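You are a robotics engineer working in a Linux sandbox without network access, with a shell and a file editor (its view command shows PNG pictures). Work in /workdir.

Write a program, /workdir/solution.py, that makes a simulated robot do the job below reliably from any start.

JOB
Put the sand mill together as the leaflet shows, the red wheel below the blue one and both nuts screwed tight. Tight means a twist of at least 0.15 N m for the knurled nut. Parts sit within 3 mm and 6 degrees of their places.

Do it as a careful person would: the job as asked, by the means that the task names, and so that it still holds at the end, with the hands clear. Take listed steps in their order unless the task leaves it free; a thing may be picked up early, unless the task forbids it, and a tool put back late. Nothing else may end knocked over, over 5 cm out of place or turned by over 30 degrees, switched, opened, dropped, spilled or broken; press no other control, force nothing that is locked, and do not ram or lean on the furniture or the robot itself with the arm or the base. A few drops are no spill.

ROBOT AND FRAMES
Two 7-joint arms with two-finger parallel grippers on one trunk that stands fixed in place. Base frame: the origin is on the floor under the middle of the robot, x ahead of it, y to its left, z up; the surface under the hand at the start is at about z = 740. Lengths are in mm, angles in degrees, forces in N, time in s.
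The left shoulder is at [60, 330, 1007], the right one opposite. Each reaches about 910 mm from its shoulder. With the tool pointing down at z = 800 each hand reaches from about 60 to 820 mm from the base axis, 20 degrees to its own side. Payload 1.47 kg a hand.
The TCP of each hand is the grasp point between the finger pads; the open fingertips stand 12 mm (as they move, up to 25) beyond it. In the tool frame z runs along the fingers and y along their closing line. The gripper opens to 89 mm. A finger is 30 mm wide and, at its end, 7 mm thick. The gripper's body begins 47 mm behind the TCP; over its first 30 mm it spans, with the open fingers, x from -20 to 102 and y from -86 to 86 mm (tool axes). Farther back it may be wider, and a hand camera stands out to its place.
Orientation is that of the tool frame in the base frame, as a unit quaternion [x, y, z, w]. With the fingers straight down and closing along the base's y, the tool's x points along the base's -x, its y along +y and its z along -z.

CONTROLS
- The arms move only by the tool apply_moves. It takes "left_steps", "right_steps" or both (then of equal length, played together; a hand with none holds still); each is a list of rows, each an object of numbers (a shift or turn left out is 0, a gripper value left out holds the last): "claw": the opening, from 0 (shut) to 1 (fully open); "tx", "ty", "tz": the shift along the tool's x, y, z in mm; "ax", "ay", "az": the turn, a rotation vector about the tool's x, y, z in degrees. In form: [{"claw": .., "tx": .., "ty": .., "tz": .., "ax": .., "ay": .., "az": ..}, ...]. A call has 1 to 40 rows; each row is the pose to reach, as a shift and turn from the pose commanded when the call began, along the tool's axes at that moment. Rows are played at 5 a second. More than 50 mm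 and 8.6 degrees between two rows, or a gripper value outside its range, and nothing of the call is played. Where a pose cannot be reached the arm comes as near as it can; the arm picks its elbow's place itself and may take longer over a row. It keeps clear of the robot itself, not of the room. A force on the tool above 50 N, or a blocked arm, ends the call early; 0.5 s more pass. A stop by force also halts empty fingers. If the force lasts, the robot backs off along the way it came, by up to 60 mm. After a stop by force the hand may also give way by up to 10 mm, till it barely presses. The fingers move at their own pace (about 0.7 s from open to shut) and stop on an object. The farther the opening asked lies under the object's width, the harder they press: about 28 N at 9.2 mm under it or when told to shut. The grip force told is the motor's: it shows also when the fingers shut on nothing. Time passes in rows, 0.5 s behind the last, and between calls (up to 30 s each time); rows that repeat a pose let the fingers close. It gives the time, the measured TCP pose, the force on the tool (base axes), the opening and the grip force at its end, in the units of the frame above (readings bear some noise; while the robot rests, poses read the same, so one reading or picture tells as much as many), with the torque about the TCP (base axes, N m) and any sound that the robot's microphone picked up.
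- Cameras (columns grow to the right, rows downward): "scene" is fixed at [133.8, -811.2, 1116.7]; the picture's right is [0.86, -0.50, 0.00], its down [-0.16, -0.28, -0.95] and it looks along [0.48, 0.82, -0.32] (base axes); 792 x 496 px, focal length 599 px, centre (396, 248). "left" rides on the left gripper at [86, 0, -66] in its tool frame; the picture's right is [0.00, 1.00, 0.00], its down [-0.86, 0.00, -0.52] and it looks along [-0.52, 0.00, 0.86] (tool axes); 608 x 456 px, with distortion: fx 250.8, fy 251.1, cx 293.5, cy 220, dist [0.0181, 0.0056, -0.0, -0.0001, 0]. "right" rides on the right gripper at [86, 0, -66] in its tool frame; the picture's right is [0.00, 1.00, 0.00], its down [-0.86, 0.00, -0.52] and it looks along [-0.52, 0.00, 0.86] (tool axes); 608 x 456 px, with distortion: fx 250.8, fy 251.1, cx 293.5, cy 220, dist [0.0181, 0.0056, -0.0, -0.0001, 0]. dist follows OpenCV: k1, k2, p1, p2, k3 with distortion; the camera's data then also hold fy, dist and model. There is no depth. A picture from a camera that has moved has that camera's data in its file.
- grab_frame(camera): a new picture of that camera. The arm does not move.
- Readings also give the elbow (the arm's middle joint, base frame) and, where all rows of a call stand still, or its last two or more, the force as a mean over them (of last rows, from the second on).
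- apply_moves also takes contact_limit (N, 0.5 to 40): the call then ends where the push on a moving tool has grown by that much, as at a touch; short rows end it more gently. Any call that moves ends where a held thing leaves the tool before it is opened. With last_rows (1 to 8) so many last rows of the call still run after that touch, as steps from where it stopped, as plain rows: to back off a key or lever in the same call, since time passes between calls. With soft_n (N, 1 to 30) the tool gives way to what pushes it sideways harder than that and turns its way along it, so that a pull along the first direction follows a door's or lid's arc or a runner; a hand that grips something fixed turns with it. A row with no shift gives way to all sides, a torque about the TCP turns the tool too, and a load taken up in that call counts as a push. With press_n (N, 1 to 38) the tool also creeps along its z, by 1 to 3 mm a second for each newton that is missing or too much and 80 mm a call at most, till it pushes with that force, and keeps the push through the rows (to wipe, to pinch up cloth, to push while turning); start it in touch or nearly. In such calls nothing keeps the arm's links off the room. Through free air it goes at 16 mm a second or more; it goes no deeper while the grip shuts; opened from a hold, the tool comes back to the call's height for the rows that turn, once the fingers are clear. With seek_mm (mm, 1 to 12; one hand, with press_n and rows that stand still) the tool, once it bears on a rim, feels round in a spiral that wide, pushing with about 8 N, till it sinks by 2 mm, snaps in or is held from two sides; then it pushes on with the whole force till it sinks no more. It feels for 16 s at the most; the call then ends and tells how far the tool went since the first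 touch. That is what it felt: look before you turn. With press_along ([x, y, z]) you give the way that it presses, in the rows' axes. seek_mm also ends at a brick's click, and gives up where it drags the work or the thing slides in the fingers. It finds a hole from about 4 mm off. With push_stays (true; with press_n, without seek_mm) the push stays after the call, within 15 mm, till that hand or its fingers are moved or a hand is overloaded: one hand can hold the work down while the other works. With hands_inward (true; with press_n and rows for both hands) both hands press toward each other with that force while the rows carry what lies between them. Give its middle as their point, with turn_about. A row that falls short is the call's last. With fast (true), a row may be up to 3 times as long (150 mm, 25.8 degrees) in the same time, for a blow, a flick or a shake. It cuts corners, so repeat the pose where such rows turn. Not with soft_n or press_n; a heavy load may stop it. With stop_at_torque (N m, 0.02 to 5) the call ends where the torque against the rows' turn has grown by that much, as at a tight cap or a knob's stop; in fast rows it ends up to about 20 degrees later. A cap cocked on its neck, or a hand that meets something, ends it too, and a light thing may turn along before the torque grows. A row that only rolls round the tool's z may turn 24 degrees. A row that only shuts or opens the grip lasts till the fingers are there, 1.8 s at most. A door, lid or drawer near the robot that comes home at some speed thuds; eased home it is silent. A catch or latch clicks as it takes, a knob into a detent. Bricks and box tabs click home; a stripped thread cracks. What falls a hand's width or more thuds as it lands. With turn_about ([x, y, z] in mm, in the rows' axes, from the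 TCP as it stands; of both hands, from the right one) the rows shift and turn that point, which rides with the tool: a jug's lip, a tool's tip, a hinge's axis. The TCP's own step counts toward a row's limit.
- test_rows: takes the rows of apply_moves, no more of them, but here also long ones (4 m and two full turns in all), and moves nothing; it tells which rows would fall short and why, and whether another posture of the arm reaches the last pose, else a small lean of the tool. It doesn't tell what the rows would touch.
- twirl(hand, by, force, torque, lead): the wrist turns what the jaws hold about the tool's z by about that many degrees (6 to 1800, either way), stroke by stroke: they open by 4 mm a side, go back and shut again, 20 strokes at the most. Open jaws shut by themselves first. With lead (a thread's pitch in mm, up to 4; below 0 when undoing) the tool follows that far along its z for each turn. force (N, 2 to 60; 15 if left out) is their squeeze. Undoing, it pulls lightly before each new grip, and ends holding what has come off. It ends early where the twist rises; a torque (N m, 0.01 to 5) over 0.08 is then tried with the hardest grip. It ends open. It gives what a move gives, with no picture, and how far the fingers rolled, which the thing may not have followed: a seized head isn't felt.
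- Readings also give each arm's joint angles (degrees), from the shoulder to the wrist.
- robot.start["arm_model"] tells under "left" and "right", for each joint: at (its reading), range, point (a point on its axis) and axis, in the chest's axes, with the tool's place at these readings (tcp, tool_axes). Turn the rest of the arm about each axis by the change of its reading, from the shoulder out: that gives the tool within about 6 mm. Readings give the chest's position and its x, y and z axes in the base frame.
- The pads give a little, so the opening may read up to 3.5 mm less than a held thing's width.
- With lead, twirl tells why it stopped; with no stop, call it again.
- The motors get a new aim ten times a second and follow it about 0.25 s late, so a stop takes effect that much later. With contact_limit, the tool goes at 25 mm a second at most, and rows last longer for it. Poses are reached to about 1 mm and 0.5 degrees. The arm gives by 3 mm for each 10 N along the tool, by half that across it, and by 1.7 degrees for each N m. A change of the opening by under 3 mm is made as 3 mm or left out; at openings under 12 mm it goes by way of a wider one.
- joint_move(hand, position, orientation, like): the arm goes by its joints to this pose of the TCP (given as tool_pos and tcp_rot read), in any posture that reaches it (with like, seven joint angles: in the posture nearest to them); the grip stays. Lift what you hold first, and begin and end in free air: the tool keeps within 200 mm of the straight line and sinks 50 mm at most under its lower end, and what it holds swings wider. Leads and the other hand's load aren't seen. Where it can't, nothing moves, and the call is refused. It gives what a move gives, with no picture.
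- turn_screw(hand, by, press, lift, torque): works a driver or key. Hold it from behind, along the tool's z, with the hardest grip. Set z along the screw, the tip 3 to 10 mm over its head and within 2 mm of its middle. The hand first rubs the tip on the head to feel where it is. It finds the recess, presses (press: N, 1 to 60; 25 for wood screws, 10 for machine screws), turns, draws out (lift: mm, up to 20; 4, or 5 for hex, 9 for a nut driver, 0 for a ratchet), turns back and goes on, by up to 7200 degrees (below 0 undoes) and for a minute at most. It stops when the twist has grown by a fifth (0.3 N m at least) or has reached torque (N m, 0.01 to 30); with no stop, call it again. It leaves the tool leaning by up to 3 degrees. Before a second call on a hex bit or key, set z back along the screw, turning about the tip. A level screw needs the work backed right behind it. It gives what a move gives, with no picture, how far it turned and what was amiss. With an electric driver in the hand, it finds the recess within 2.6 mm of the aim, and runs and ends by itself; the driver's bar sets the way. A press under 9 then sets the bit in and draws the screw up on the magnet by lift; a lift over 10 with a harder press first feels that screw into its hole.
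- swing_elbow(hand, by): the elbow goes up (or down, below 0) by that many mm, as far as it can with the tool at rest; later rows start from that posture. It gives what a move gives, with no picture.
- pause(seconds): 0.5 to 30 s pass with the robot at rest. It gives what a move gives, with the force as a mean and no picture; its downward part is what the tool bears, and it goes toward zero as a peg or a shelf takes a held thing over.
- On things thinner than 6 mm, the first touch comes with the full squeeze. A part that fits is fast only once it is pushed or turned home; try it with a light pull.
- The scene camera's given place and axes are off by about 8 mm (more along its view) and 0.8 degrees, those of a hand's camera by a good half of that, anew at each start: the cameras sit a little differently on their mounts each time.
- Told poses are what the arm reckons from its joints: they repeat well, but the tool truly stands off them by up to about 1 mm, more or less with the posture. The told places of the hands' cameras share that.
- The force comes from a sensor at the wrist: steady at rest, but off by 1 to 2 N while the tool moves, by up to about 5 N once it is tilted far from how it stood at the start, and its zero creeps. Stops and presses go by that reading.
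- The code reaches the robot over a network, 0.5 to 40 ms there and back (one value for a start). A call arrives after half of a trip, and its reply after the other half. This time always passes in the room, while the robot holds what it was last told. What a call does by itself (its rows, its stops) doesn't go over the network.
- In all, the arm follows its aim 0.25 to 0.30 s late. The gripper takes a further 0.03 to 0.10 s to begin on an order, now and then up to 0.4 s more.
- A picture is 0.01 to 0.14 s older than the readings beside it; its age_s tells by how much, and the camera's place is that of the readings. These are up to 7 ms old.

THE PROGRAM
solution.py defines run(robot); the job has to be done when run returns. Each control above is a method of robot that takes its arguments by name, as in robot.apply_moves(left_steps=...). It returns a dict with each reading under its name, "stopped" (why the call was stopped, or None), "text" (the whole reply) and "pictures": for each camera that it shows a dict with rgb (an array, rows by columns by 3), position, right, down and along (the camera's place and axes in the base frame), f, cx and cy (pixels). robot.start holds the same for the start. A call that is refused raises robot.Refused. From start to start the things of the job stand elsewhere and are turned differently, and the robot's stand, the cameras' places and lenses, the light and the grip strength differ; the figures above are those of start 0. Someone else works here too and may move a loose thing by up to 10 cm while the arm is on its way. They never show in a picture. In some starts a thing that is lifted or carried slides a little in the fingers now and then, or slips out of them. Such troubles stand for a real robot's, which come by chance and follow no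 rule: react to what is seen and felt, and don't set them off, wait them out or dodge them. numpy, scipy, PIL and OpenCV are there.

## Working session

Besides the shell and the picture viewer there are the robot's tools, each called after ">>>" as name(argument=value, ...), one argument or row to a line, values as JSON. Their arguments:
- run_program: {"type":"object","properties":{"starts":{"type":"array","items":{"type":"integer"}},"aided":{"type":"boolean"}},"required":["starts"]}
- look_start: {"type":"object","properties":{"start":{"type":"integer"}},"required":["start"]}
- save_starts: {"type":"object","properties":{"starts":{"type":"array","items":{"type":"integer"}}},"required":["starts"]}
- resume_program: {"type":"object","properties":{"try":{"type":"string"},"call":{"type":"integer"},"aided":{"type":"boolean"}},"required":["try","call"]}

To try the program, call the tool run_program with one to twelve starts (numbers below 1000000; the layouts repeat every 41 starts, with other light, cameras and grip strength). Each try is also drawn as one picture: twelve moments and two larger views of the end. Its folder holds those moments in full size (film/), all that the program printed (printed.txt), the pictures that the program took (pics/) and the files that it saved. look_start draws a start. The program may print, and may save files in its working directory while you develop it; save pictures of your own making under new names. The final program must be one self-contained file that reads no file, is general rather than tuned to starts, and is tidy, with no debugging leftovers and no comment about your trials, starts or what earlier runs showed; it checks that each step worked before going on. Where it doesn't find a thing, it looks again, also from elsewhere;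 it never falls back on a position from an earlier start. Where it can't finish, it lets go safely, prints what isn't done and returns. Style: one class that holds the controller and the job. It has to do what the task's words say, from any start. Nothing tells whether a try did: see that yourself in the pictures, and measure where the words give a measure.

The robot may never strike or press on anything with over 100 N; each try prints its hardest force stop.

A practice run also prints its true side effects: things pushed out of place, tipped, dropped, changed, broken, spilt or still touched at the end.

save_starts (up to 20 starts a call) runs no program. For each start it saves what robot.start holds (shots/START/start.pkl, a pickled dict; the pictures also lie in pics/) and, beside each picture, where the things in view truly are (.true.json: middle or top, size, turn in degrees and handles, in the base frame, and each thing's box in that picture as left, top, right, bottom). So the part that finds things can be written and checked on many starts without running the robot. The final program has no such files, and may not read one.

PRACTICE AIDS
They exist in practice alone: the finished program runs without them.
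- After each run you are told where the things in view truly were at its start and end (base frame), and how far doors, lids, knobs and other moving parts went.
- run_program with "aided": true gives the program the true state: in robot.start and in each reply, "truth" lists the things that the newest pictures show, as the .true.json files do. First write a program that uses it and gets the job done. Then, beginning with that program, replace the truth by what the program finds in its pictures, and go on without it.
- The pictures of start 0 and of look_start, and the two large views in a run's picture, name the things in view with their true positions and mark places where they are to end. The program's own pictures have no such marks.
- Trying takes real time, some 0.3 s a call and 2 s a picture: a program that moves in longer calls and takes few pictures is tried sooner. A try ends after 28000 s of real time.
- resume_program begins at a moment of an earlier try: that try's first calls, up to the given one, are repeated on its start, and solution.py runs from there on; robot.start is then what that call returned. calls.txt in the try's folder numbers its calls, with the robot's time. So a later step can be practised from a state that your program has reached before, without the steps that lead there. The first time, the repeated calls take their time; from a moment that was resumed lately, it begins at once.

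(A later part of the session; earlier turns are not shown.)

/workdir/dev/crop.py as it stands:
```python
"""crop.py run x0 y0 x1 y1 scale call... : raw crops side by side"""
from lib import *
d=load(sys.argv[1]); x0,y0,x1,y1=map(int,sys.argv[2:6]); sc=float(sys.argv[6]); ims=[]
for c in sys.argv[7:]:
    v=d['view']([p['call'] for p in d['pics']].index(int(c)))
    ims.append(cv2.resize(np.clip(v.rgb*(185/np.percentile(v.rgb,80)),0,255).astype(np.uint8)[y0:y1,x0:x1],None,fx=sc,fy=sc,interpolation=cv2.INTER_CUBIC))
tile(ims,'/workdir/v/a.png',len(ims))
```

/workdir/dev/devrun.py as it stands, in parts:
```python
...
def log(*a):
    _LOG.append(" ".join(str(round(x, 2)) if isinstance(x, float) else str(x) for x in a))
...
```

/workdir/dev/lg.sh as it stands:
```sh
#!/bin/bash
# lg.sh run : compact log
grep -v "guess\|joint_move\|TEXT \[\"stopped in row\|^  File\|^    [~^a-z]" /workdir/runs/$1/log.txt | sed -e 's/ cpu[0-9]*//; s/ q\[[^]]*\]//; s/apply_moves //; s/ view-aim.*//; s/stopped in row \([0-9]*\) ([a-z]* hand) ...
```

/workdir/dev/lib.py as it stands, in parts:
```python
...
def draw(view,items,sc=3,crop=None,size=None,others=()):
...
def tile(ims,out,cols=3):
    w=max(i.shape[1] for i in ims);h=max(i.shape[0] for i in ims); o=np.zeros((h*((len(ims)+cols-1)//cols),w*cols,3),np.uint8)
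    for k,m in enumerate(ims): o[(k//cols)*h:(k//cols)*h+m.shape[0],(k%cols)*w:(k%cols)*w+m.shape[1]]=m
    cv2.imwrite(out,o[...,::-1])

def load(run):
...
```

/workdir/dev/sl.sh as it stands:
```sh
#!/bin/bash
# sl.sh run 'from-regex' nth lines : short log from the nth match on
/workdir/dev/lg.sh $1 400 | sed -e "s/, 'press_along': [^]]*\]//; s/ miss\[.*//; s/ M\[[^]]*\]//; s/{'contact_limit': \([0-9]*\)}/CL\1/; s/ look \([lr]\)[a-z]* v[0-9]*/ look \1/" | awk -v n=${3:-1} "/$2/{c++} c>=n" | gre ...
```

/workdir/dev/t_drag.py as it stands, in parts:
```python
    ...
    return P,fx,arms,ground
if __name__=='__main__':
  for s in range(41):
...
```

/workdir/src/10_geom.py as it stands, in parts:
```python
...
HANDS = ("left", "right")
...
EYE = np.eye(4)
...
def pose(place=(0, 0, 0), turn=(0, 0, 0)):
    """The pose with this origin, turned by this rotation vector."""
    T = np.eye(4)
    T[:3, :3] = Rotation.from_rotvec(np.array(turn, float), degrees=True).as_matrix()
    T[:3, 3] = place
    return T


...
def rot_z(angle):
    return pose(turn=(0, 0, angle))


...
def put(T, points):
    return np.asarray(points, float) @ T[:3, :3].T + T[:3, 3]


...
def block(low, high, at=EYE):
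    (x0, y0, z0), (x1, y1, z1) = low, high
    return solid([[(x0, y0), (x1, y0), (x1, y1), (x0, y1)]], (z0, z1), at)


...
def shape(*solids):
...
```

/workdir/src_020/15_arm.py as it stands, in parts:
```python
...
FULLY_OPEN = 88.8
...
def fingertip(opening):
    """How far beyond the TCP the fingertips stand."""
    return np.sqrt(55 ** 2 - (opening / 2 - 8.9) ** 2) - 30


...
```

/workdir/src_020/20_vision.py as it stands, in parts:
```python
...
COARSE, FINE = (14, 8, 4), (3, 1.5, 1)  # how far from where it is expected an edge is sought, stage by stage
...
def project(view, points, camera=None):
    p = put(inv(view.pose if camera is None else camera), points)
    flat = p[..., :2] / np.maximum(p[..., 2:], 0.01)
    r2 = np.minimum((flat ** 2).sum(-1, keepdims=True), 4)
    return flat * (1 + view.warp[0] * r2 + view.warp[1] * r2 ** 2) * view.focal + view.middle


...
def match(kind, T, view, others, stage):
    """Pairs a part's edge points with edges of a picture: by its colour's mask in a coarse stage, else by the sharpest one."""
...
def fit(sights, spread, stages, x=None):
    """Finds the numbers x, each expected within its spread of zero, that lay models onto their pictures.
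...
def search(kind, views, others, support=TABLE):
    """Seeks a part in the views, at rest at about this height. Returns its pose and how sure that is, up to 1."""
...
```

```bash
cd /workdir && cat > dev/ev.py <<'EOF'
"""ev.py runprefix : slides, slips, sounds"""
import sys,glob,re
for d in sorted(glob.glob(f'/workdir/runs/{sys.argv[1]}_*'),key=lambda p:int(p.split('start')[-1])):
    out=[];name='';call=''
    for l in open(d+'/log.txt'):
        m=re.match(r'plan (\S+ ?\S*?) (left|right)',l)
        if m: name=m[1]
        m=re.match(r'\s*(#\d+) ([\d.]+)s',l)
        if m:
            call=m[1]; f=re.search(r' w([\d.]+)/([\d.]+)',l)
            if f and 1.5<float(f[2])<17 : out.append(f'{call} {name} weak {f[1]}/{f[2]}')
        if l.startswith('  grip'):
            v=[float(x) for x in re.findall(r'-?\d+\.?\d*',l)]
            if max(map(abs,v[:6]))>1.5 or v[6]<0.7: out.append(f'{call} {name} grip {[round(x,1) for x in v]}')
        if 'heard' in l: out.append(f"{call} {name} {re.search(r'heard[^]]*',l)[0]}")
        if 'left the' in l or 'slipped' in l: out.append(f'{call} {name} {l.strip()[-90:]}')
    print(d.split('/')[-1],len(out)); [print('   ',o) for o in out[:int(sys.argv[2]) if len(sys.argv)>2 else 7]]
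EOF
python dev/ev.py 021 6
```

```text
021_start1 1
    #48 tub grip [-0.3, 0.0, 0.0, -0.0, -0.1, 0.0, 0.6]
021_start2 2
    #81 tub grip [0.3, -0.2, 0.1, 0.0, -0.1, -0.0, 0.7]
    #196 bridge grip [0.5, 0.1, 0.2, -0.1, -0.2, 0.2, 0.6]
021_start3 58
    #50 tub grip [-0.0, -0.0, 0.1, -0.0, -0.1, 0.0, 0.7]
    #52 tub grip [-0.1, 0.0, 0.1, -0.0, -0.1, 0.0, 0.7]
    #70 side 1 weak 11.9/6.6
    #73 side 1 grip [-1.0, 0.2, 3.1, 1.0, 2.8, -0.0, 0.9]
    #79 side 1 grip [-0.1, 0.3, 4.6, 1.0, -1.6, -0.1, 0.9]
    #81 side 1 grip [-1.7, -0.1, 1.6, -0.3, 3.0, 0.5, 0.8]
021_start5 72
    #50 tub grip [-0.0, -0.0, -0.1, -0.0, -0.3, 0.0, 0.5]
    #52 tub weak 54.1/12.0
    #54 tub grip [0.8, -0.0, 0.0, -0.1, -0.2, 0.0, 0.5]
    #56 tub grip [0.0, -0.0, -0.0, -0.0, -0.1, 0.0, 0.5]
    #63 tub grip [-0.1, -0.1, -0.1, -0.0, 0.1, 0.0, 0.5]
    #70 tub grip [-0.0, -0.1, -0.0, -0.0, 0.1, 0.0, 0.6]
021_start7 7
    #657 side 2 heard: thud, thud, thud'
    #670 side 2 grip [0.0, -0.0, 0.0, -0.1, 0.0, 0.0, 0.3]
    #694 side 2 grip [-0.1, 0.0, -0.0, 0.0, -0.0, 0.0, 0.3]
    #696 side 2 pped (left hand): the held thing left the tool; the commanded pose is now the measured one
    #696 side 2 heard: thud', 'stopped (left hand): the held thing left the tool; the commanded pose is now the measured one'
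    #696 side 2 ed (left hand): the held thing left the tool; the commanded pose is now the measured one']
021_start8 2
    #148 tub grip [-0.3, -0.0, 0.0, -0.0, 0.2, 0.0, 0.7]
    #151 tub grip [1.1, -0.1, 2.0, 0.1, -2.3, -0.0, 0.7]
021_start9 3
    #47 tub grip [-0.6, -0.1, 0.7, 0.0, -0.4, 0.0, 0.7]
    #50 tub grip [-0.0, 0.0, -0.0, -0.0, 0.0, -0.0, 0.7]
    #262 sieve grip [-2.1, -0.2, 0.2, -0.6, 7.8, 0.1, 0.9]
021_start13 3
    #123 side 2 heard: thud, thud, thud, thud'
    #139 side 2 grip [-3.4, -0.2, 1.1, -1.1, 7.9, -0.1, 0.9]
    #347 side 2 grip [-0.8, -0.0, 0.8, -0.1, 5.3, -0.1, 0.8]
021_start22 4
    #62 tub grip [-0.4, 0.1, 0.0, -0.0, -0.1, -0.0, 0.6]
    #66 tub grip [-0.3, -0.0, 0.1, 0.0, -0.0, -0.0, 0.6]
    #68 tub grip [-0.1, 0.0, 0.1, -0.0, 0.0, -0.0, 0.7]
    #363 funnel grip [-2.1, -0.0, 2.3, 0.1, -0.8, 0.1, 0.8]
021_start24 3
    #49 tub grip [0.3, -0.0, 0.1, -0.0, -0.0, 0.0, 0.7]
    #53 tub grip [-0.0, 0.1, 0.1, -0.0, -0.0, 0.0, 0.7]
    #55 tub grip [-0.1, 0.0, 0.1, -0.0, -0.0, 0.0, 0.7]
021_start27 2
    #48 tub grip [-0.1, 0.0, 0.1, -0.0, -0.1, 0.0, 0.7]
    #50 tub grip [-0.0, -0.0, 0.1, 0.0, -0.1, 0.0, 0.6]
021_start36 7
    #86 side 1 grip [-5.7, 0.1, -1.0, 0.2, -0.3, -0.1, 1.0]
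    #137 red wheel grip [1.0, -0.0, 8.5, -0.0, 2.4, -0.0, 0.8]
    #158 blue wheel w 6 (right hand): the held thing left the tool; the commanded pose is now the measured one
    #158 blue wheel 6 (right hand): the held thing left the tool; the commanded pose is now the measured one']
    #158 blue wheel SETBACK the blue wheel has slipped out of the fingers
    #195 blue wheel grip [1.1, 0.1, 5.6, 0.0, 1.9, -0.0, 0.9]
```

```bash
cd /workdir && dev/sl.sh 021_start5 "plan tub" 1 40; echo; dev/sl.sh 021_start7 "plan side 2" 2 22;  python dev/ov.py 021_start5 51:tub:120 55:tub:120 && cp v/a.png v/b.png && python dev/ov.py 021_start27 49:tub:120 51:tub:120 && python -c "
import cv2,numpy as np
cv2.imwrite('v/a.png',np.vstack([cv2.imread('v/b.png'),cv2.imread('v/a.png')]))"
```

```text
plan tub right 5.38 [ 393.18 -153.56 775.24 -178.71 -10.13 13.69] [453.39 118.77 791.21 1.23 170. -0.11] True
 #42 87.7s r n2 pos[300.1, -500.0, 1089.7] F[0.0, -0.2, -0.1] w62.7/0.0
 #46 look r
 follow 0.78 0.76 [-2.55 -1.81 -0.12]
 sight [-2.53 -1.81 -0.12] [-0.08 0.22 -0.2 ] 0.78
 #47 97.0s r n1 pos[399.5, -154.7, 829.1] F[0.1, -0.8, -0.4] w62.7/0.1
 #48 99.8s r n2 CL6 pos[390.3, -155.2, 774.7] F[0.0, -0.6, -0.1] w62.7/0.0
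 #49 100.9s r n2 pos[390.3, -155.3, 775.0] F[0.0, -0.9, 0.6] w54.1/27.5
 #50 102.1s r n3 pos[390.5, -155.5, 799.9] F[-0.1, -0.7, -0.7] w54.1/27.6
 #51 look r
 follow 0.45 0.47 [ 1.75 -0.28 1.7 ]
 grip [-0.03 -0.02 -0.05 -0.04 -0.33 0.03] 0.45
plan tub right 4.73 [ 390.81 -155.3 800.12 115.46 128.56 -8.1 ] [453.36 118.79 791.15 1.2 170.33 -0.17] True
 #55 look r
 follow 0.49 0.48 [-4.25 0.09 2.88]
 grip [ 0.82 -0.02 0. -0.05 -0.2 0.04] 0.49
 mill [-0.8 1.76 0.17 0. -0. -0.18] 0.84
 off [ 2.05 1.21 -12.81] [-0.09 0.11 -0.01]
 #56 109.2s r n2 pos[456.1, 119.7, 803.1] F[0.2, -0.1, -0.2] w54.1/28.1
 #57 look r
 follow 0.52 0.5 [-2.27 0.32 3.57]
 grip [ 0.03 -0.02 -0.03 -0.04 -0.12 0.03] 0.52
 mill [-0.58 0.08 0.46 -0. -0. -0.02] 0.8
 off [-0.03 0.51 0.16] [-0.14 0.22 -0.01]
 #58 110.1s r n1 pos[455.9, 120.6, 800.9] F[0.0, 0.2, 0.0] w54.1/27.9
 #59 110.8s r n1 pos[456.2, 119.2, 800.3] F[0.1, 0.2, -0.1] w54.1/27.9
 #60 111.6s r n1 pos[455.9, 120.6, 798.1] F[-0.2, -0.1, -0.2] w54.1/27.7
 #61 112.8s r n4 CL6 pos[455.9, 121.0, 797.2] F[-0.4, 0.2, 0.7] w54.1/28.0 STOP4 touch
 short [-0.17 0.79 5.94]
 #62 121.2s r n39 {'press_n': 6} pos[456.7, 121.8, 796.9] F[0.2, 0.1, 4.3] w54.1/28.0
 short [0.63 1.59 5.64]
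 #63 122.0s r n1 pos[455.8, 120.4, 803.2] F[-0.1, 0.1, -0.3] w54.1/27.9
 #64 look r
 follow 0.5 0.46 [-2.85 0.31 2.59]
 grip [-0.08 -0.07 -0.05 -0.03 0.07 0.03] 0.5
 mill [ 0.12 0.17 0.44 -0. -0. 0.07] 0.8
 off [ 0.36 -0.25 0. ] [ 0.17 -0.04 0.1 ]
 #65 122.9s r n1 pos[458.2, 120.5, 802.0] F[-0.1, 0.0, -0.2] w54.1/27.6
 #66 123.6s r n1 pos[458.2, 120.1, 800.8] F[-0.2, 0.0, 0.0] w54.1/27.6
 #67 124.4s r n1 pos[457.0, 119.9, 798.6] F[0.0, 0.1, 0.0] w54.1/27.9

plan side 2 left 6.02 [717.14 264.75 924.94 179.82 -0.17 0.04] [ 677.1 93.03 924.93 -67.25 -166.97 -0. ] True
 #103 166.4s l n2 pos[710.5, 267.4, 979.8] F[-0.2, 0.0, 0.0] w21.6/0.0
 #105 look l
 follow 0.68 0.81 [-6.46 0.25 0. ]
 sight [-6.46 0.25 0. ] [ 0.15 -0.09 0.03] 0.81
plan side 2 left 5.93 [710.43 264.58 924.97 179.98 -0.13 0.18] [ 677.1 93.03 924.93 -67.25 -166.97 -0. ] True
 #106 168.5s l n2 pos[717.2, 264.5, 980.1] F[-0.2, -0.1, -0.5] w21.6/0.0
 #108 look l
 follow 0.94 0.94 [-1.01 0. -0.01]
 sight [-1.01 0. -0.01] [-0.01 0.06 0.04] 0.94
 #109 170.2s l n1 pos[709.7, 264.3, 979.7] F[-0.1, -0.1, -0.2] w21.6/0.2
 #110 173.0s l n2 CL6 pos[709.9, 264.2, 924.7] F[0.3, 0.0, -0.3] w21.6/0.0
 #111 174.1s l n2 pos[709.9, 264.2, 924.9] F[-0.3, -0.2, 0.2] w12.0/27.4
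 #112 175.3s l n3 pos[709.5, 264.3, 959.1] F[0.1, 0.1, -1.5] w12.0/27.8
 #113 look l
 follow 0.92 0.92 [0.07 0.42 0.07]
 grip [-0.42 0.11 -0.12 0.19 0.17 0.01] 0.92
plan side 2 left 5.2 [709.58 264.61 959.94 179.97 -0.06 0.09] [676.72 93.25 924.81 67.15 166.76 0.17] True
 #117 look l
 follow 0.86 0.86 [ 0.41 0.38 -0.01]
 grip [-0.22 -0.03 -0.01 -0.22 0.07 0.06] 0.86
 mill [ 0.41 -0.15 0.07 0.02 -0. -0.07] 0.88
```

View /workdir/v/a.png

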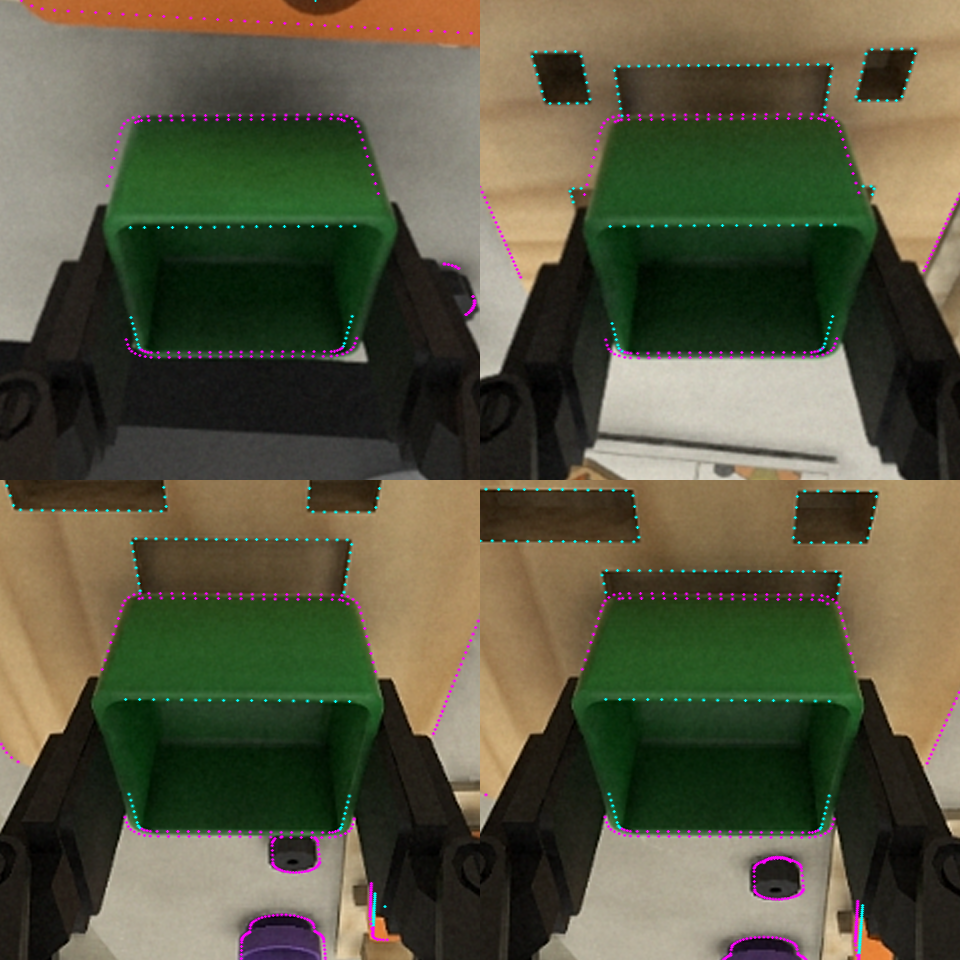

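```bash
cd /workdir && grep "adjust\|found base\|found rack" runs/021_start5/log.txt runs/021_start8/log.txt | cut -d/ -f2- | sed 's/  */ /g' | cut -c1-150 | head -32; cat > dev/lagstat.py <<'EOF'
import sys,glob,re,numpy as np
L=[];S=[]
for d in glob.glob(f'/workdir/runs/{sys.argv[1]}_*'):
    cur=[]
    for l in open(d+'/log.txt'):
        v=[float(x) for x in re.findall(r'-?\d+\.?\d*(?:e-?\d+)?',l)]
        if l.startswith('  off'): cur=[[-v[0],-v[1]]]
        if l.startswith('  lag'): cur.append(v)
        if l.startswith('  short') and cur:
            if np.abs(cur).max()<1.9: L.append(cur+[v[:2]])
            cur=[]
L=np.array(L); print(L.shape,'rms',np.sqrt((L**2).mean(0)).round(2).tolist())
for k in range(L.shape[1]-1): print(k,'slope',((L[:,k]*L[:,k+1]).sum(0)/(L[:,k]**2).sum(0)).round(2))
EOF
python dev/lagstat.py 021
```

```text
021_start5/log.txt:found base 0.27
021_start5/log.txt:adjust left [ 2.9 2.7 5.37 -0.11 -0.08 0.17] [464.13 118.06 762. -0. 0. -90.77] 0.9
021_start5/log.txt:adjust right [-1.88 -0.16 -2.61 0.37 -0.14 0.53] [466.14 119.92 762. -0. 0. -91.07] 0.94
021_start5/log.txt:found rack 0.7
021_start5/log.txt:adjust left [ 4.3 2.15 6.09 -0.15 -0.25 0.08] [464.36 118.16 762. -0. 0. -90.75] 0.9
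021_start5/log.txt:adjust right [-2.28 -0.35 -2.37 0.35 -0.12 0.57] [466.38 119.76 762. -0. 0. -91.07] 0.92
021_start5/log.txt:adjust right [-1.69 -1.19 -1.86 0.22 -0.15 0.51] [466.52 119.37 762. -0. 0. -90.96] 0.8
021_start5/log.txt:adjust left [ 4.98 1.58 5.81 -0.18 -0.31 0.13] [463.85 118.62 762. -0. 0. -90.83] 0.9
021_start8/log.txt:found base 0.27
021_start8/log.txt:adjust left [-5.19 4.16 -1.66 -0.23 -0.12 0.17] [575.6 42.59 762. -0. -0. 45.23] 0.31
021_start8/log.txt:adjust right [ 3.58 0.4 2.77 0.12 0.61 -0.21] [ 572.6 65.12 762. 0. -0. -168.54] 0.93
021_start8/log.txt:found rack 0.17
021_start8/log.txt:found base 0.27
021_start8/log.txt:adjust left [-4.13 -0.8 -1.12 -0.1 -0.23 0.18] [575.85 56.7 762. 0. 0. 128.67] 0.31
021_start8/log.txt:adjust right [ 3.51 -0.69 2.89 0.04 0.65 -0.2 ] [ 572.16 65.15 762. -0. -0. -168.57] 0.94
021_start8/log.txt:found rack 0.22
021_start8/log.txt:found base 0.27
021_start8/log.txt:adjust left [-1.09 -2.55 -1.43 0.02 -0.08 0.15] [567.67 66.14 762. 0. -0. 153.79] 0.34
021_start8/log.txt:adjust right [0.77 0.71 1.16 0.15 0.05 0.1 ] [ 570.45 57.81 762. 0. 0. -104.19] 0.31
021_start8/log.txt:found rack 0.16
021_start8/log.txt:found base 0.26
021_start8/log.txt:adjust left [ 3.07 -4.78 4.79 0. 0.18 -0.26] [ 565.46 63.25 762. 0. -0. -157.63] 0.36
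021_start8/log.txt:adjust right [ 3.73 -0.74 3.11 0.05 0.61 -0.17] [ 572.39 64.89 762. 0. -0. -168.66] 0.95
021_start8/log.txt:found rack 0.4
021_start8/log.txt:adjust left [ 0.38 -1.46 11.18 0.23 0.64 -0.2 ] [ 571.89 65.34 762. 0. -0. -168.6 ] 0.9
021_start8/log.txt:adjust right [ 3.58 -0.65 2.85 0.05 0.63 -0.17] [ 572.35 65.02 762. 0. -0. -168.65] 0.9
021_start8/log.txt:adjust right [ 2.87 -1.37 2.87 -0.03 0.72 -0.24] [ 571.87 64.88 762. 0. -0. -168.6 ] 0.94
021_start8/log.txt:adjust left [-0.03 -1.46 11.19 0.24 0.68 -0.14] [ 571.74 65.39 762. 0. -0. -168.66] 0.92
(205, 5, 2) rms [[0.62, 0.5], [0.47, 0.47], [0.48, 0.46], [0.51, 0.48], [0.65, 0.62]]
0 slope [-0.16 -0.37]
1 slope [-0.36 -0.37]
2 slope [-0.21 -0.24]
3 slope [0.77 0.75]
```

```bash
cd /workdir && X='bearer\|lag\|follow\|look\|n1 pos\|mill' dev/sl.sh 021_start7 "#117" 1 30; echo; X='bearer\|lag\|follow\|look\|n1 pos\|mill' dev/sl.sh 021_start24 "plan side 1" 2 14; python dev/crop.py 021_start7 260 120 330 380 3 82 $(grep "look left" runs/021_start7/log.txt | sed 's/ *#\([0-9]*\).*/\1/' | awk '$1>=113' | head -5) 2>&1 | tail -1;  grep "look left" runs/021_start7/log.txt | sed 's/ *#\([0-9]*\).*/\1/' | head -40 | tr '\n' ' '
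```

```text
 grip [-0.22 -0.03 -0.01 -0.22 0.07 0.06] 0.86
 off [ 0.13 -0.1 -13.69] [-0.25 0.11 -0.21]
 #118 182.4s l n2 pos[677.1, 93.8, 946.4] F[0.0, 0.0, -0.9] w12.0/27.9
 grip [-0.22 -0.04 0. -0.04 -0.08 0.03] 0.87
 off [0.05 0.01 0.41] [-0.21 0.11 -0.18]
 #123 186.3s l n9 CL6 pos[678.3, 93.1, 946.4] F[0.1, 0.0, 0.1] w12.0/28.0 STOP4 touch
 short [ 1.15 -0.71 21.59]
 #124 194.7s l n39 {'press_n': 6} pos[677.9, 92.9, 946.4] F[-0.4, 1.1, 4.5] w12.0/27.7
 short [ 0.75 -0.91 21.59]
 grip [-0.24 -0.07 0.03 -0.24 -0.04 -0.01] 0.87
 off [0.02 1.65 0.14] [ 0.19 0.05 -0.13]
 #130 199.2s l n9 CL6 pos[679.0, 94.9, 946.2] F[-0.2, 0.5, 0.7] w12.0/28.6 STOP4 touch
 short [ 0.28 1.05 21.36]
 #131 207.6s l n39 {'press_n': 6} pos[678.2, 93.7, 946.3] F[-0.7, 0.4, 4.5] w12.0/27.9
 short [-0.52 -0.15 21.46]
 grip [-0.42 0.06 -0.01 0.04 -0.19 -0.02] 0.88
 off [-0.81 -0.12 0.23] [ 0.05 0.04 -0.05]
 #137 212.2s l n9 CL6 pos[678.0, 96.0, 946.3] F[-0.1, -1.1, 0.8] w12.0/27.8 STOP4 touch
 short [ 0.75 0.21 21.47]
 #138 220.6s l n39 {'press_n': 6} pos[677.5, 96.7, 945.9] F[-1.1, 0.0, 5.7] w12.0/27.7
 short [ 0.25 0.91 21.07]
 grip [-0.21 0.08 -0. 0.24 -0.33 0.08] 0.87
 off [-0.14 -2.02 0.33] [ 0.06 -0.12 0.05]
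 grip [-0.05 0.04 -0. 0.06 -0.1 0.03] 0.87
 off [-0.24 -0.46 -0.37] [ 0.15 -0.13 0.08]
 #146 226.1s l n9 CL6 pos[675.2, 94.6, 946.2] F[-0.5, -0.6, 0.9] w12.0/27.2 STOP3 touch
 short [ 0.3 -0.4 21.37]
 #147 234.4s l n39 {'press_n': 6} pos[674.8, 95.4, 946.0] F[-1.3, 0.2, 5.5] w12.0/28.1
 short [-0.1 0.4 21.17]
 grip [ 0.44 -0.02 0.07 0.09 -0.17 0.07] 0.84

plan side 1 left 4.71 [ 558.86 144.87 959.92 -179.89 -0.06 0.04] [535.64 6.86 923.82 131.09 123.26 -0.24] True
 grip [ 0.05 -0.07 0.1 0. -0.05 0.14] 0.77
 off [ 0.33 -0.23 -12.97] [-0.05 0.12 0.23]
 #79 143.4s l n2 pos[535.5, 6.6, 946.0] F[0.4, 0.0, -1.0] w12.0/28.2
 grip [-0.03 0.1 -0. -0.09 -0.15 0.19] 0.76
 off [ 0.52 -0.53 -0.07] [0.1 0.2 0.34]
 #84 147.6s l n8 CL6 pos[536.6, 5.8, 939.7] F[0.6, 0.3, -0.3] w12.0/28.0 STOP4 touch
 short [ 0.58 -0.27 15.77]
 #85 156.0s l n39 {'press_n': 6} pos[537.2, 5.0, 939.5] F[0.6, -0.5, 5.0] w12.0/28.0
 short [ 1.18 -1.07 15.57]
 grip [ 0.07 -0.06 0.01 0.03 -0.2 0.16] 0.87
 off [-0.02 0.18 -0.06] [ 0.17 -0. 0.06]
 #91 160.6s l n8 CL6 pos[539.2, 5.7, 939.3] F[0.8, 0.1, -0.2] w12.0/27.6 STOP4 touch
 short [ 1.42 -0.38 15.36]
ValueError: 82 is not in list
6 8 10 12 14 36 38 40 43 50 80 85 89 91 98 102 105 108 113 117 119 126 133 140 142 149 151 158 160 180 182 184 191 193 200 207 209 216 218 225 
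```

```bash
cd /workdir && python dev/crop.py 021_start7 260 120 330 380 2.2 85 89 113 117 && cp v/a.png v/b.png && grep "look left" runs/021_start24/log.txt | sed 's/ *#\([0-9]*\).*/\1/' | awk '$1>60' | head -8 | tr '\n' ' ' && python dev/crop.py 021_start24 260 120 330 380 2.2 $(grep "look left" runs/021_start24/log.txt | sed 's/ *#\([0-9]*\).*/\1/' | awk '$1>70' | head -4) && python -c "
import cv2,numpy as np
cv2.imwrite('v/a.png',np.hstack([cv2.imread('v/b.png'),cv2.imread('v/a.png')]))"; grep "adjust" runs/021_start24/log.txt | tail -2; X='bearer\|lag\|follow\|look\|n1 pos\|mill\|grip\|off\| #' dev/sl.sh 021_start24 "plan side 1" 2 44
```

```text
70 75 78 80 87 94 101 108 adjust right [ 1.38  1.75 -1.47 -0.11  0.03 -0.16] [574.91 -12.68 762.     0.    -0.    -4.56] 0.99
adjust left [7.07 0.   9.01 0.48 0.34 0.09] [575.59 -13.31 762.     0.    -0.    -4.61] 0.86
plan side 1 left 4.71 [ 558.86 144.87 959.92 -179.89 -0.06 0.04] [535.64 6.86 923.82 131.09 123.26 -0.24] True
 short [ 0.58 -0.27 15.77]
 short [ 1.18 -1.07 15.57]
 short [ 1.42 -0.38 15.36]
 short [ 0.92 -0.78 15.16]
 short [-0.08 -0.71 15.37]
 short [ 0.92 -0.41 15.07]
 short [ 0.75 -0.36 14.86]
 short [ 0.55 -0.36 14.66]
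 short [ 0.51 0.3 13.87]
 short [ 1.11 -0.3 13.47]
 short [ 0.81 0.01 14.88]
 short [ 1.41 -0.99 14.68]
SETBACK the side 1 doesn't go home
review side 2 0.9 0.9
review red wheel 0.84 0.84
review blue wheel 0.87 0.87
review bridge 0.86 0.86
review funnel 0.98 0.98
review sieve 0.94 0.83
review nut 1 0.98 0.98
review nut 2 0.98 0.98
plan side 1 left 5.24 [ 300. 500. 1090. 76.07 163.14 -0. ] [ 535.35 7.37 923.92 -130.33 -123.85 -0.6 ] True
 short [-0. -1.24 13.14]
 short [-0.1 -1.14 -0.36]
 placed side 1 [-0.02 -0.19 0.04] 0.2 0.96
plan side 2 left 5.87 [559.03 215.64 927.1 179.3 0.53 -15.89] [618.71 1.4 927.15 126.38 117.89 -11.06] True
 sight [ 0.83 -1.02 -0.01] [-0.09 -0.06 -0.03] 0.98
plan side 2 left 5.57 [559.68 214.87 962.11 179.22 0.46 -15.79] [618.9 1.35 927.12 125.8 118.44 -10.89] True
 short [ 0.34 -0.11 15.19]
 short [ 0.24 -0.31 14.99]
 short [ 0.83 0.31 15.07]
 short [ 1.13 -0.49 14.87]
 short [ 0.66 0.54 14.84]
 short [ 0.86 0.04 14.74]
 short [-0.18 -0.21 14.68]
 short [ 0.02 -1.71 -0.32]
 placed side 2 [-0.11 -0.1 0.02] 0.09 0.95
plan red wheel right 6.45 [ 388.22 -103.78 802.8 179.37 13.41 -0.15] [ 573.8 -50.12 858.51 -118.14 125.57 10.34] True
 sight [ 0.21 -0.04 0.01] [-0.05 -0.01 0.09] 0.84
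plan red wheel right 5.7 [ 388.42 -103.79 843.81 179.31 13.55 -0.14] [ 573.78 -50.63 858.46 -118.19 125.61 10.24] True
 short [ 0.28 0.15 -0.16]
 placed red wheel [ 0.06 -0.64 -0.06] 0.08 0.75
plan blue wheel left 6.63 [344.07 91.68 803.01 151.55 -96.75 0.06] [ 576.23 0.3 919.04 -123.14 131.29 -0. ] True
```

View /workdir/v/a.png

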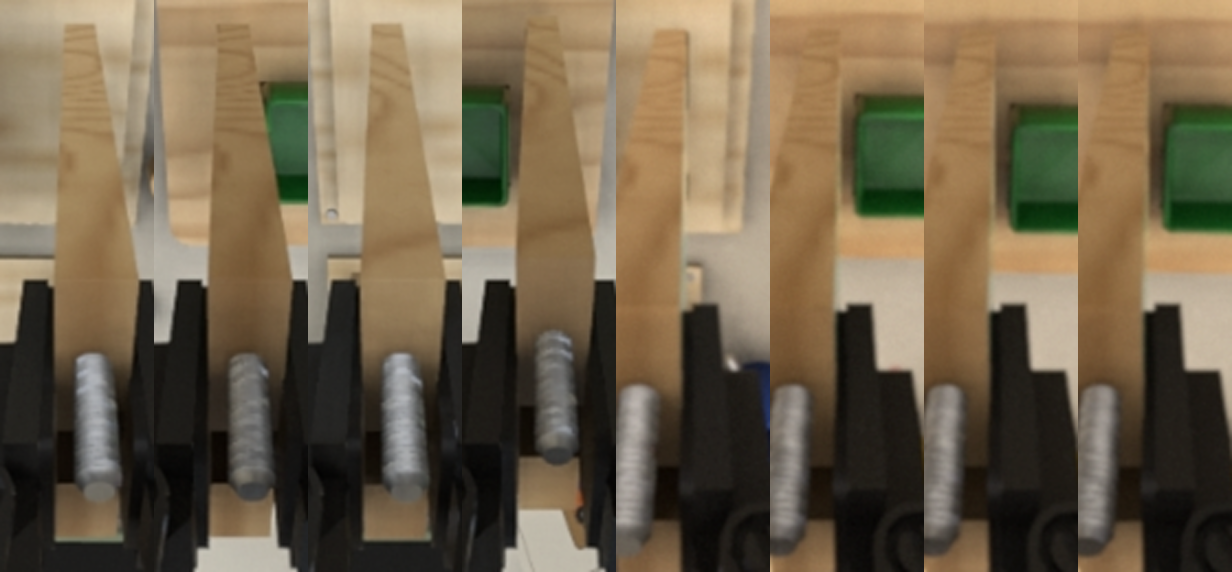

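```bash
cd /workdir && python dev/crop.py 021_start2 100 230 490 430 3.2 8 && cp v/a.png v/b.png && python dev/crop.py 021_start2 120 235 260 345 8.9 8 && python -c "
import cv2,numpy as np
a,b=cv2.imread('v/b.png'),cv2.imread('v/a.png'); w=min(a.shape[1],b.shape[1])
cv2.imwrite('v/a.png',(255*(np.vstack([a[:,:w],b[:760,:w]])/255.)**0.55).astype(np.uint8))"
```

```text
(no output)
```

View /workdir/v/a.png

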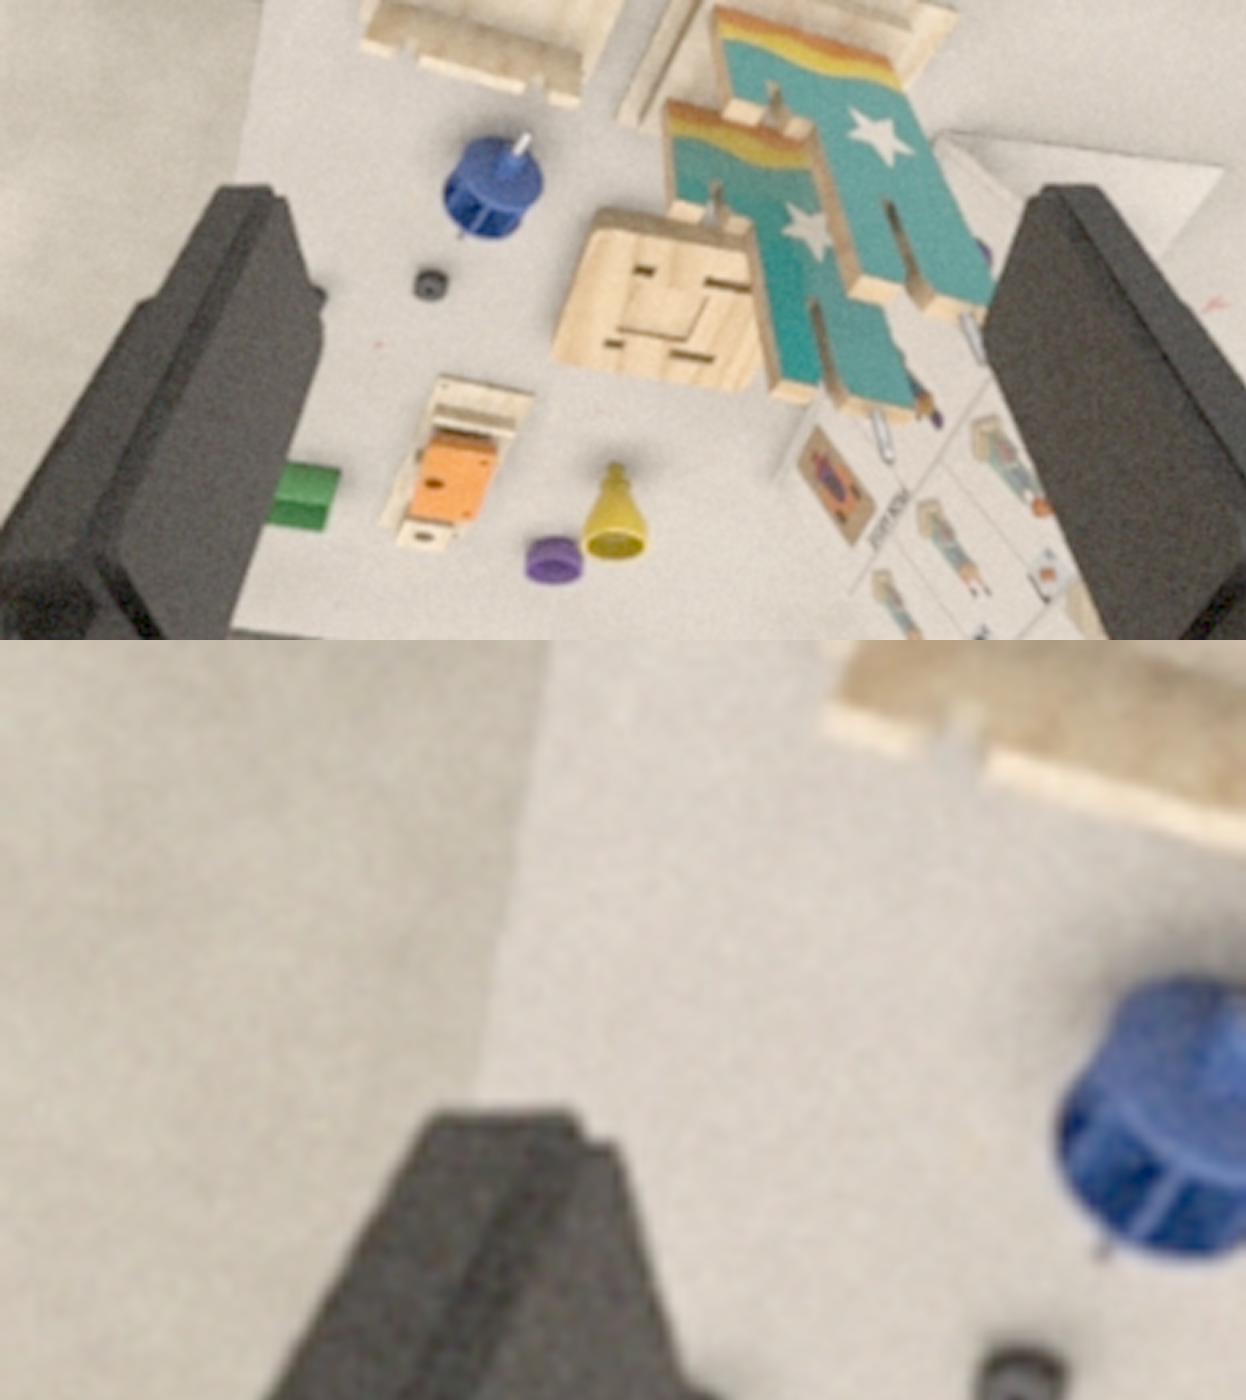

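```bash
cd /workdir && cat > dev/t_fing.py <<'EOF'
from lib import *
def fingers(P):
    y,tip=FULLY_OPEN/2,fingertip(FULLY_OPEN)
    parts=[((-P[0],y+P[1],tip-40),(P[0],y+3,tip+P[2])),((-15,y+2,tip-40),(15,y+P[3],tip+P[4])),((-15,y+2,tip-40),(15,y+P[5],tip-17))]
    form=shape(*[block(a,b,at) for a,b in parts for at in (EYE,rot_z(180))])
    form.edges=form.edges[form.edges[:,2]>tip-32]
    return Record(colours=('black',),form=form)
if __name__=='__main__':
  data=[]
  for r in sorted(glob.glob('/workdir/runs/02[01]_*')):
    d=load(os.path.basename(r))
    for h in HANDS:
        data.append((r[14:],h,d['fix'][h],[d['view'](i,d['fix'][h]) for i,p in enumerate(d['pics'][:10]) if p['hand']==h][:3]))
  P=np.array([14,0,-0.5,7,0,9.])
  for it in range(3):
    k=fingers(P); rows=[]; D=[]
    for r,h,fix,V in data:
        V=[Record(**{**vars(v),'free':np.ones_like(v.free)}) for v in V]
        def sights(x): return [(k,v.tool,v,v.told@pose(fix[:3]+x,fix[3:]),[]) for v in V]
        x,share=fit(sights,(3,3,3),(4,)+FINE); D.append(np.r_[x,share])
        for v in V:
            cam=v.told@pose(fix[:3]+x,fix[3:]); m=match(k,v.tool,Record(**{**vars(v),'pose':cam}),[],1.5)
            res=np.sum((m.goal-project(v,put(v.tool,m.points),cam))*m.normal,1)
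            rows.append(np.c_[m.points,res])
    R=np.vstack(rows); R[:,1]=np.abs(R[:,1]); D=np.array(D); print('shift mean',D.mean(0),'sd',D.std(0))
    if it==0:
      keys=np.round(R[:,:3]/(6,1,6))
      for key in np.unique(keys,axis=0):
        s=(keys==key).all(1)
        if s.sum()>60: print(R[s,:3].mean(0),s.sum(),round(np.median(R[s,3]),2),round(np.percentile(R[s,3],75)-np.percentile(R[s,3],25),2))
    break
  v=data[0][3][0]; v=Record(**{**vars(v),'free':np.ones_like(v.free)}); v.pose=v.told@pose(data[0][2][:3]+D[0,:3],data[0][2][3:])
  c=project(v,put(v.tool,(0,-48,0))); tile([draw(v,[(k.form,v.tool)],6,(c[0]-70,c[1]-60,c[0]+50,c[1]+90))],'/workdir/v/a.png',1)
EOF
python dev/t_fing.py
```

```text
shift mean [-0.11 -0.71  0.77  0.71] sd [0.34 0.36 0.36 0.08]
[-14.    44.4  -18.12] 384 0.15 0.37
[-14.    44.4  -11.94] 575 0.13 0.4
[-14.    44.4   -5.77] 384 0.12 0.35
[-14.   44.4   0.4] 576 0.1 0.31
[-14.    44.4    6.57] 383 0.08 0.33
[-12.3  44.4  11.1] 575 -0.23 0.45
[-6.36 44.4  11.51] 384 0.04 0.34
[-0.   44.4  11.51] 576 0.1 0.38
[ 6.36 44.4  11.51] 384 0.1 0.4
[11.45 44.4  11.51] 384 0.08 0.41
[13.81 46.16 11.76] 393 1.14 0.87
[15.   47.65 12.01] 192 -0.41 0.38
[15.   50.15 12.01] 192 -0.34 0.42
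[15.   51.4  -4.28] 195 2.04 0.61
[15.   51.4  -0.49] 384 1.88 0.66
[15.   51.4   5.76] 575 1.73 0.61
[15.   51.4  10.76] 192 1.3 0.5
[15.   52.23 -4.99] 191 1.07 1.09
[ 15.    53.4  -17.77] 382 -0.32 1.3
[ 15.    53.4  -12.66] 384 -0.41 1.39
[15.   53.4  -7.55] 384 -0.46 1.32
```

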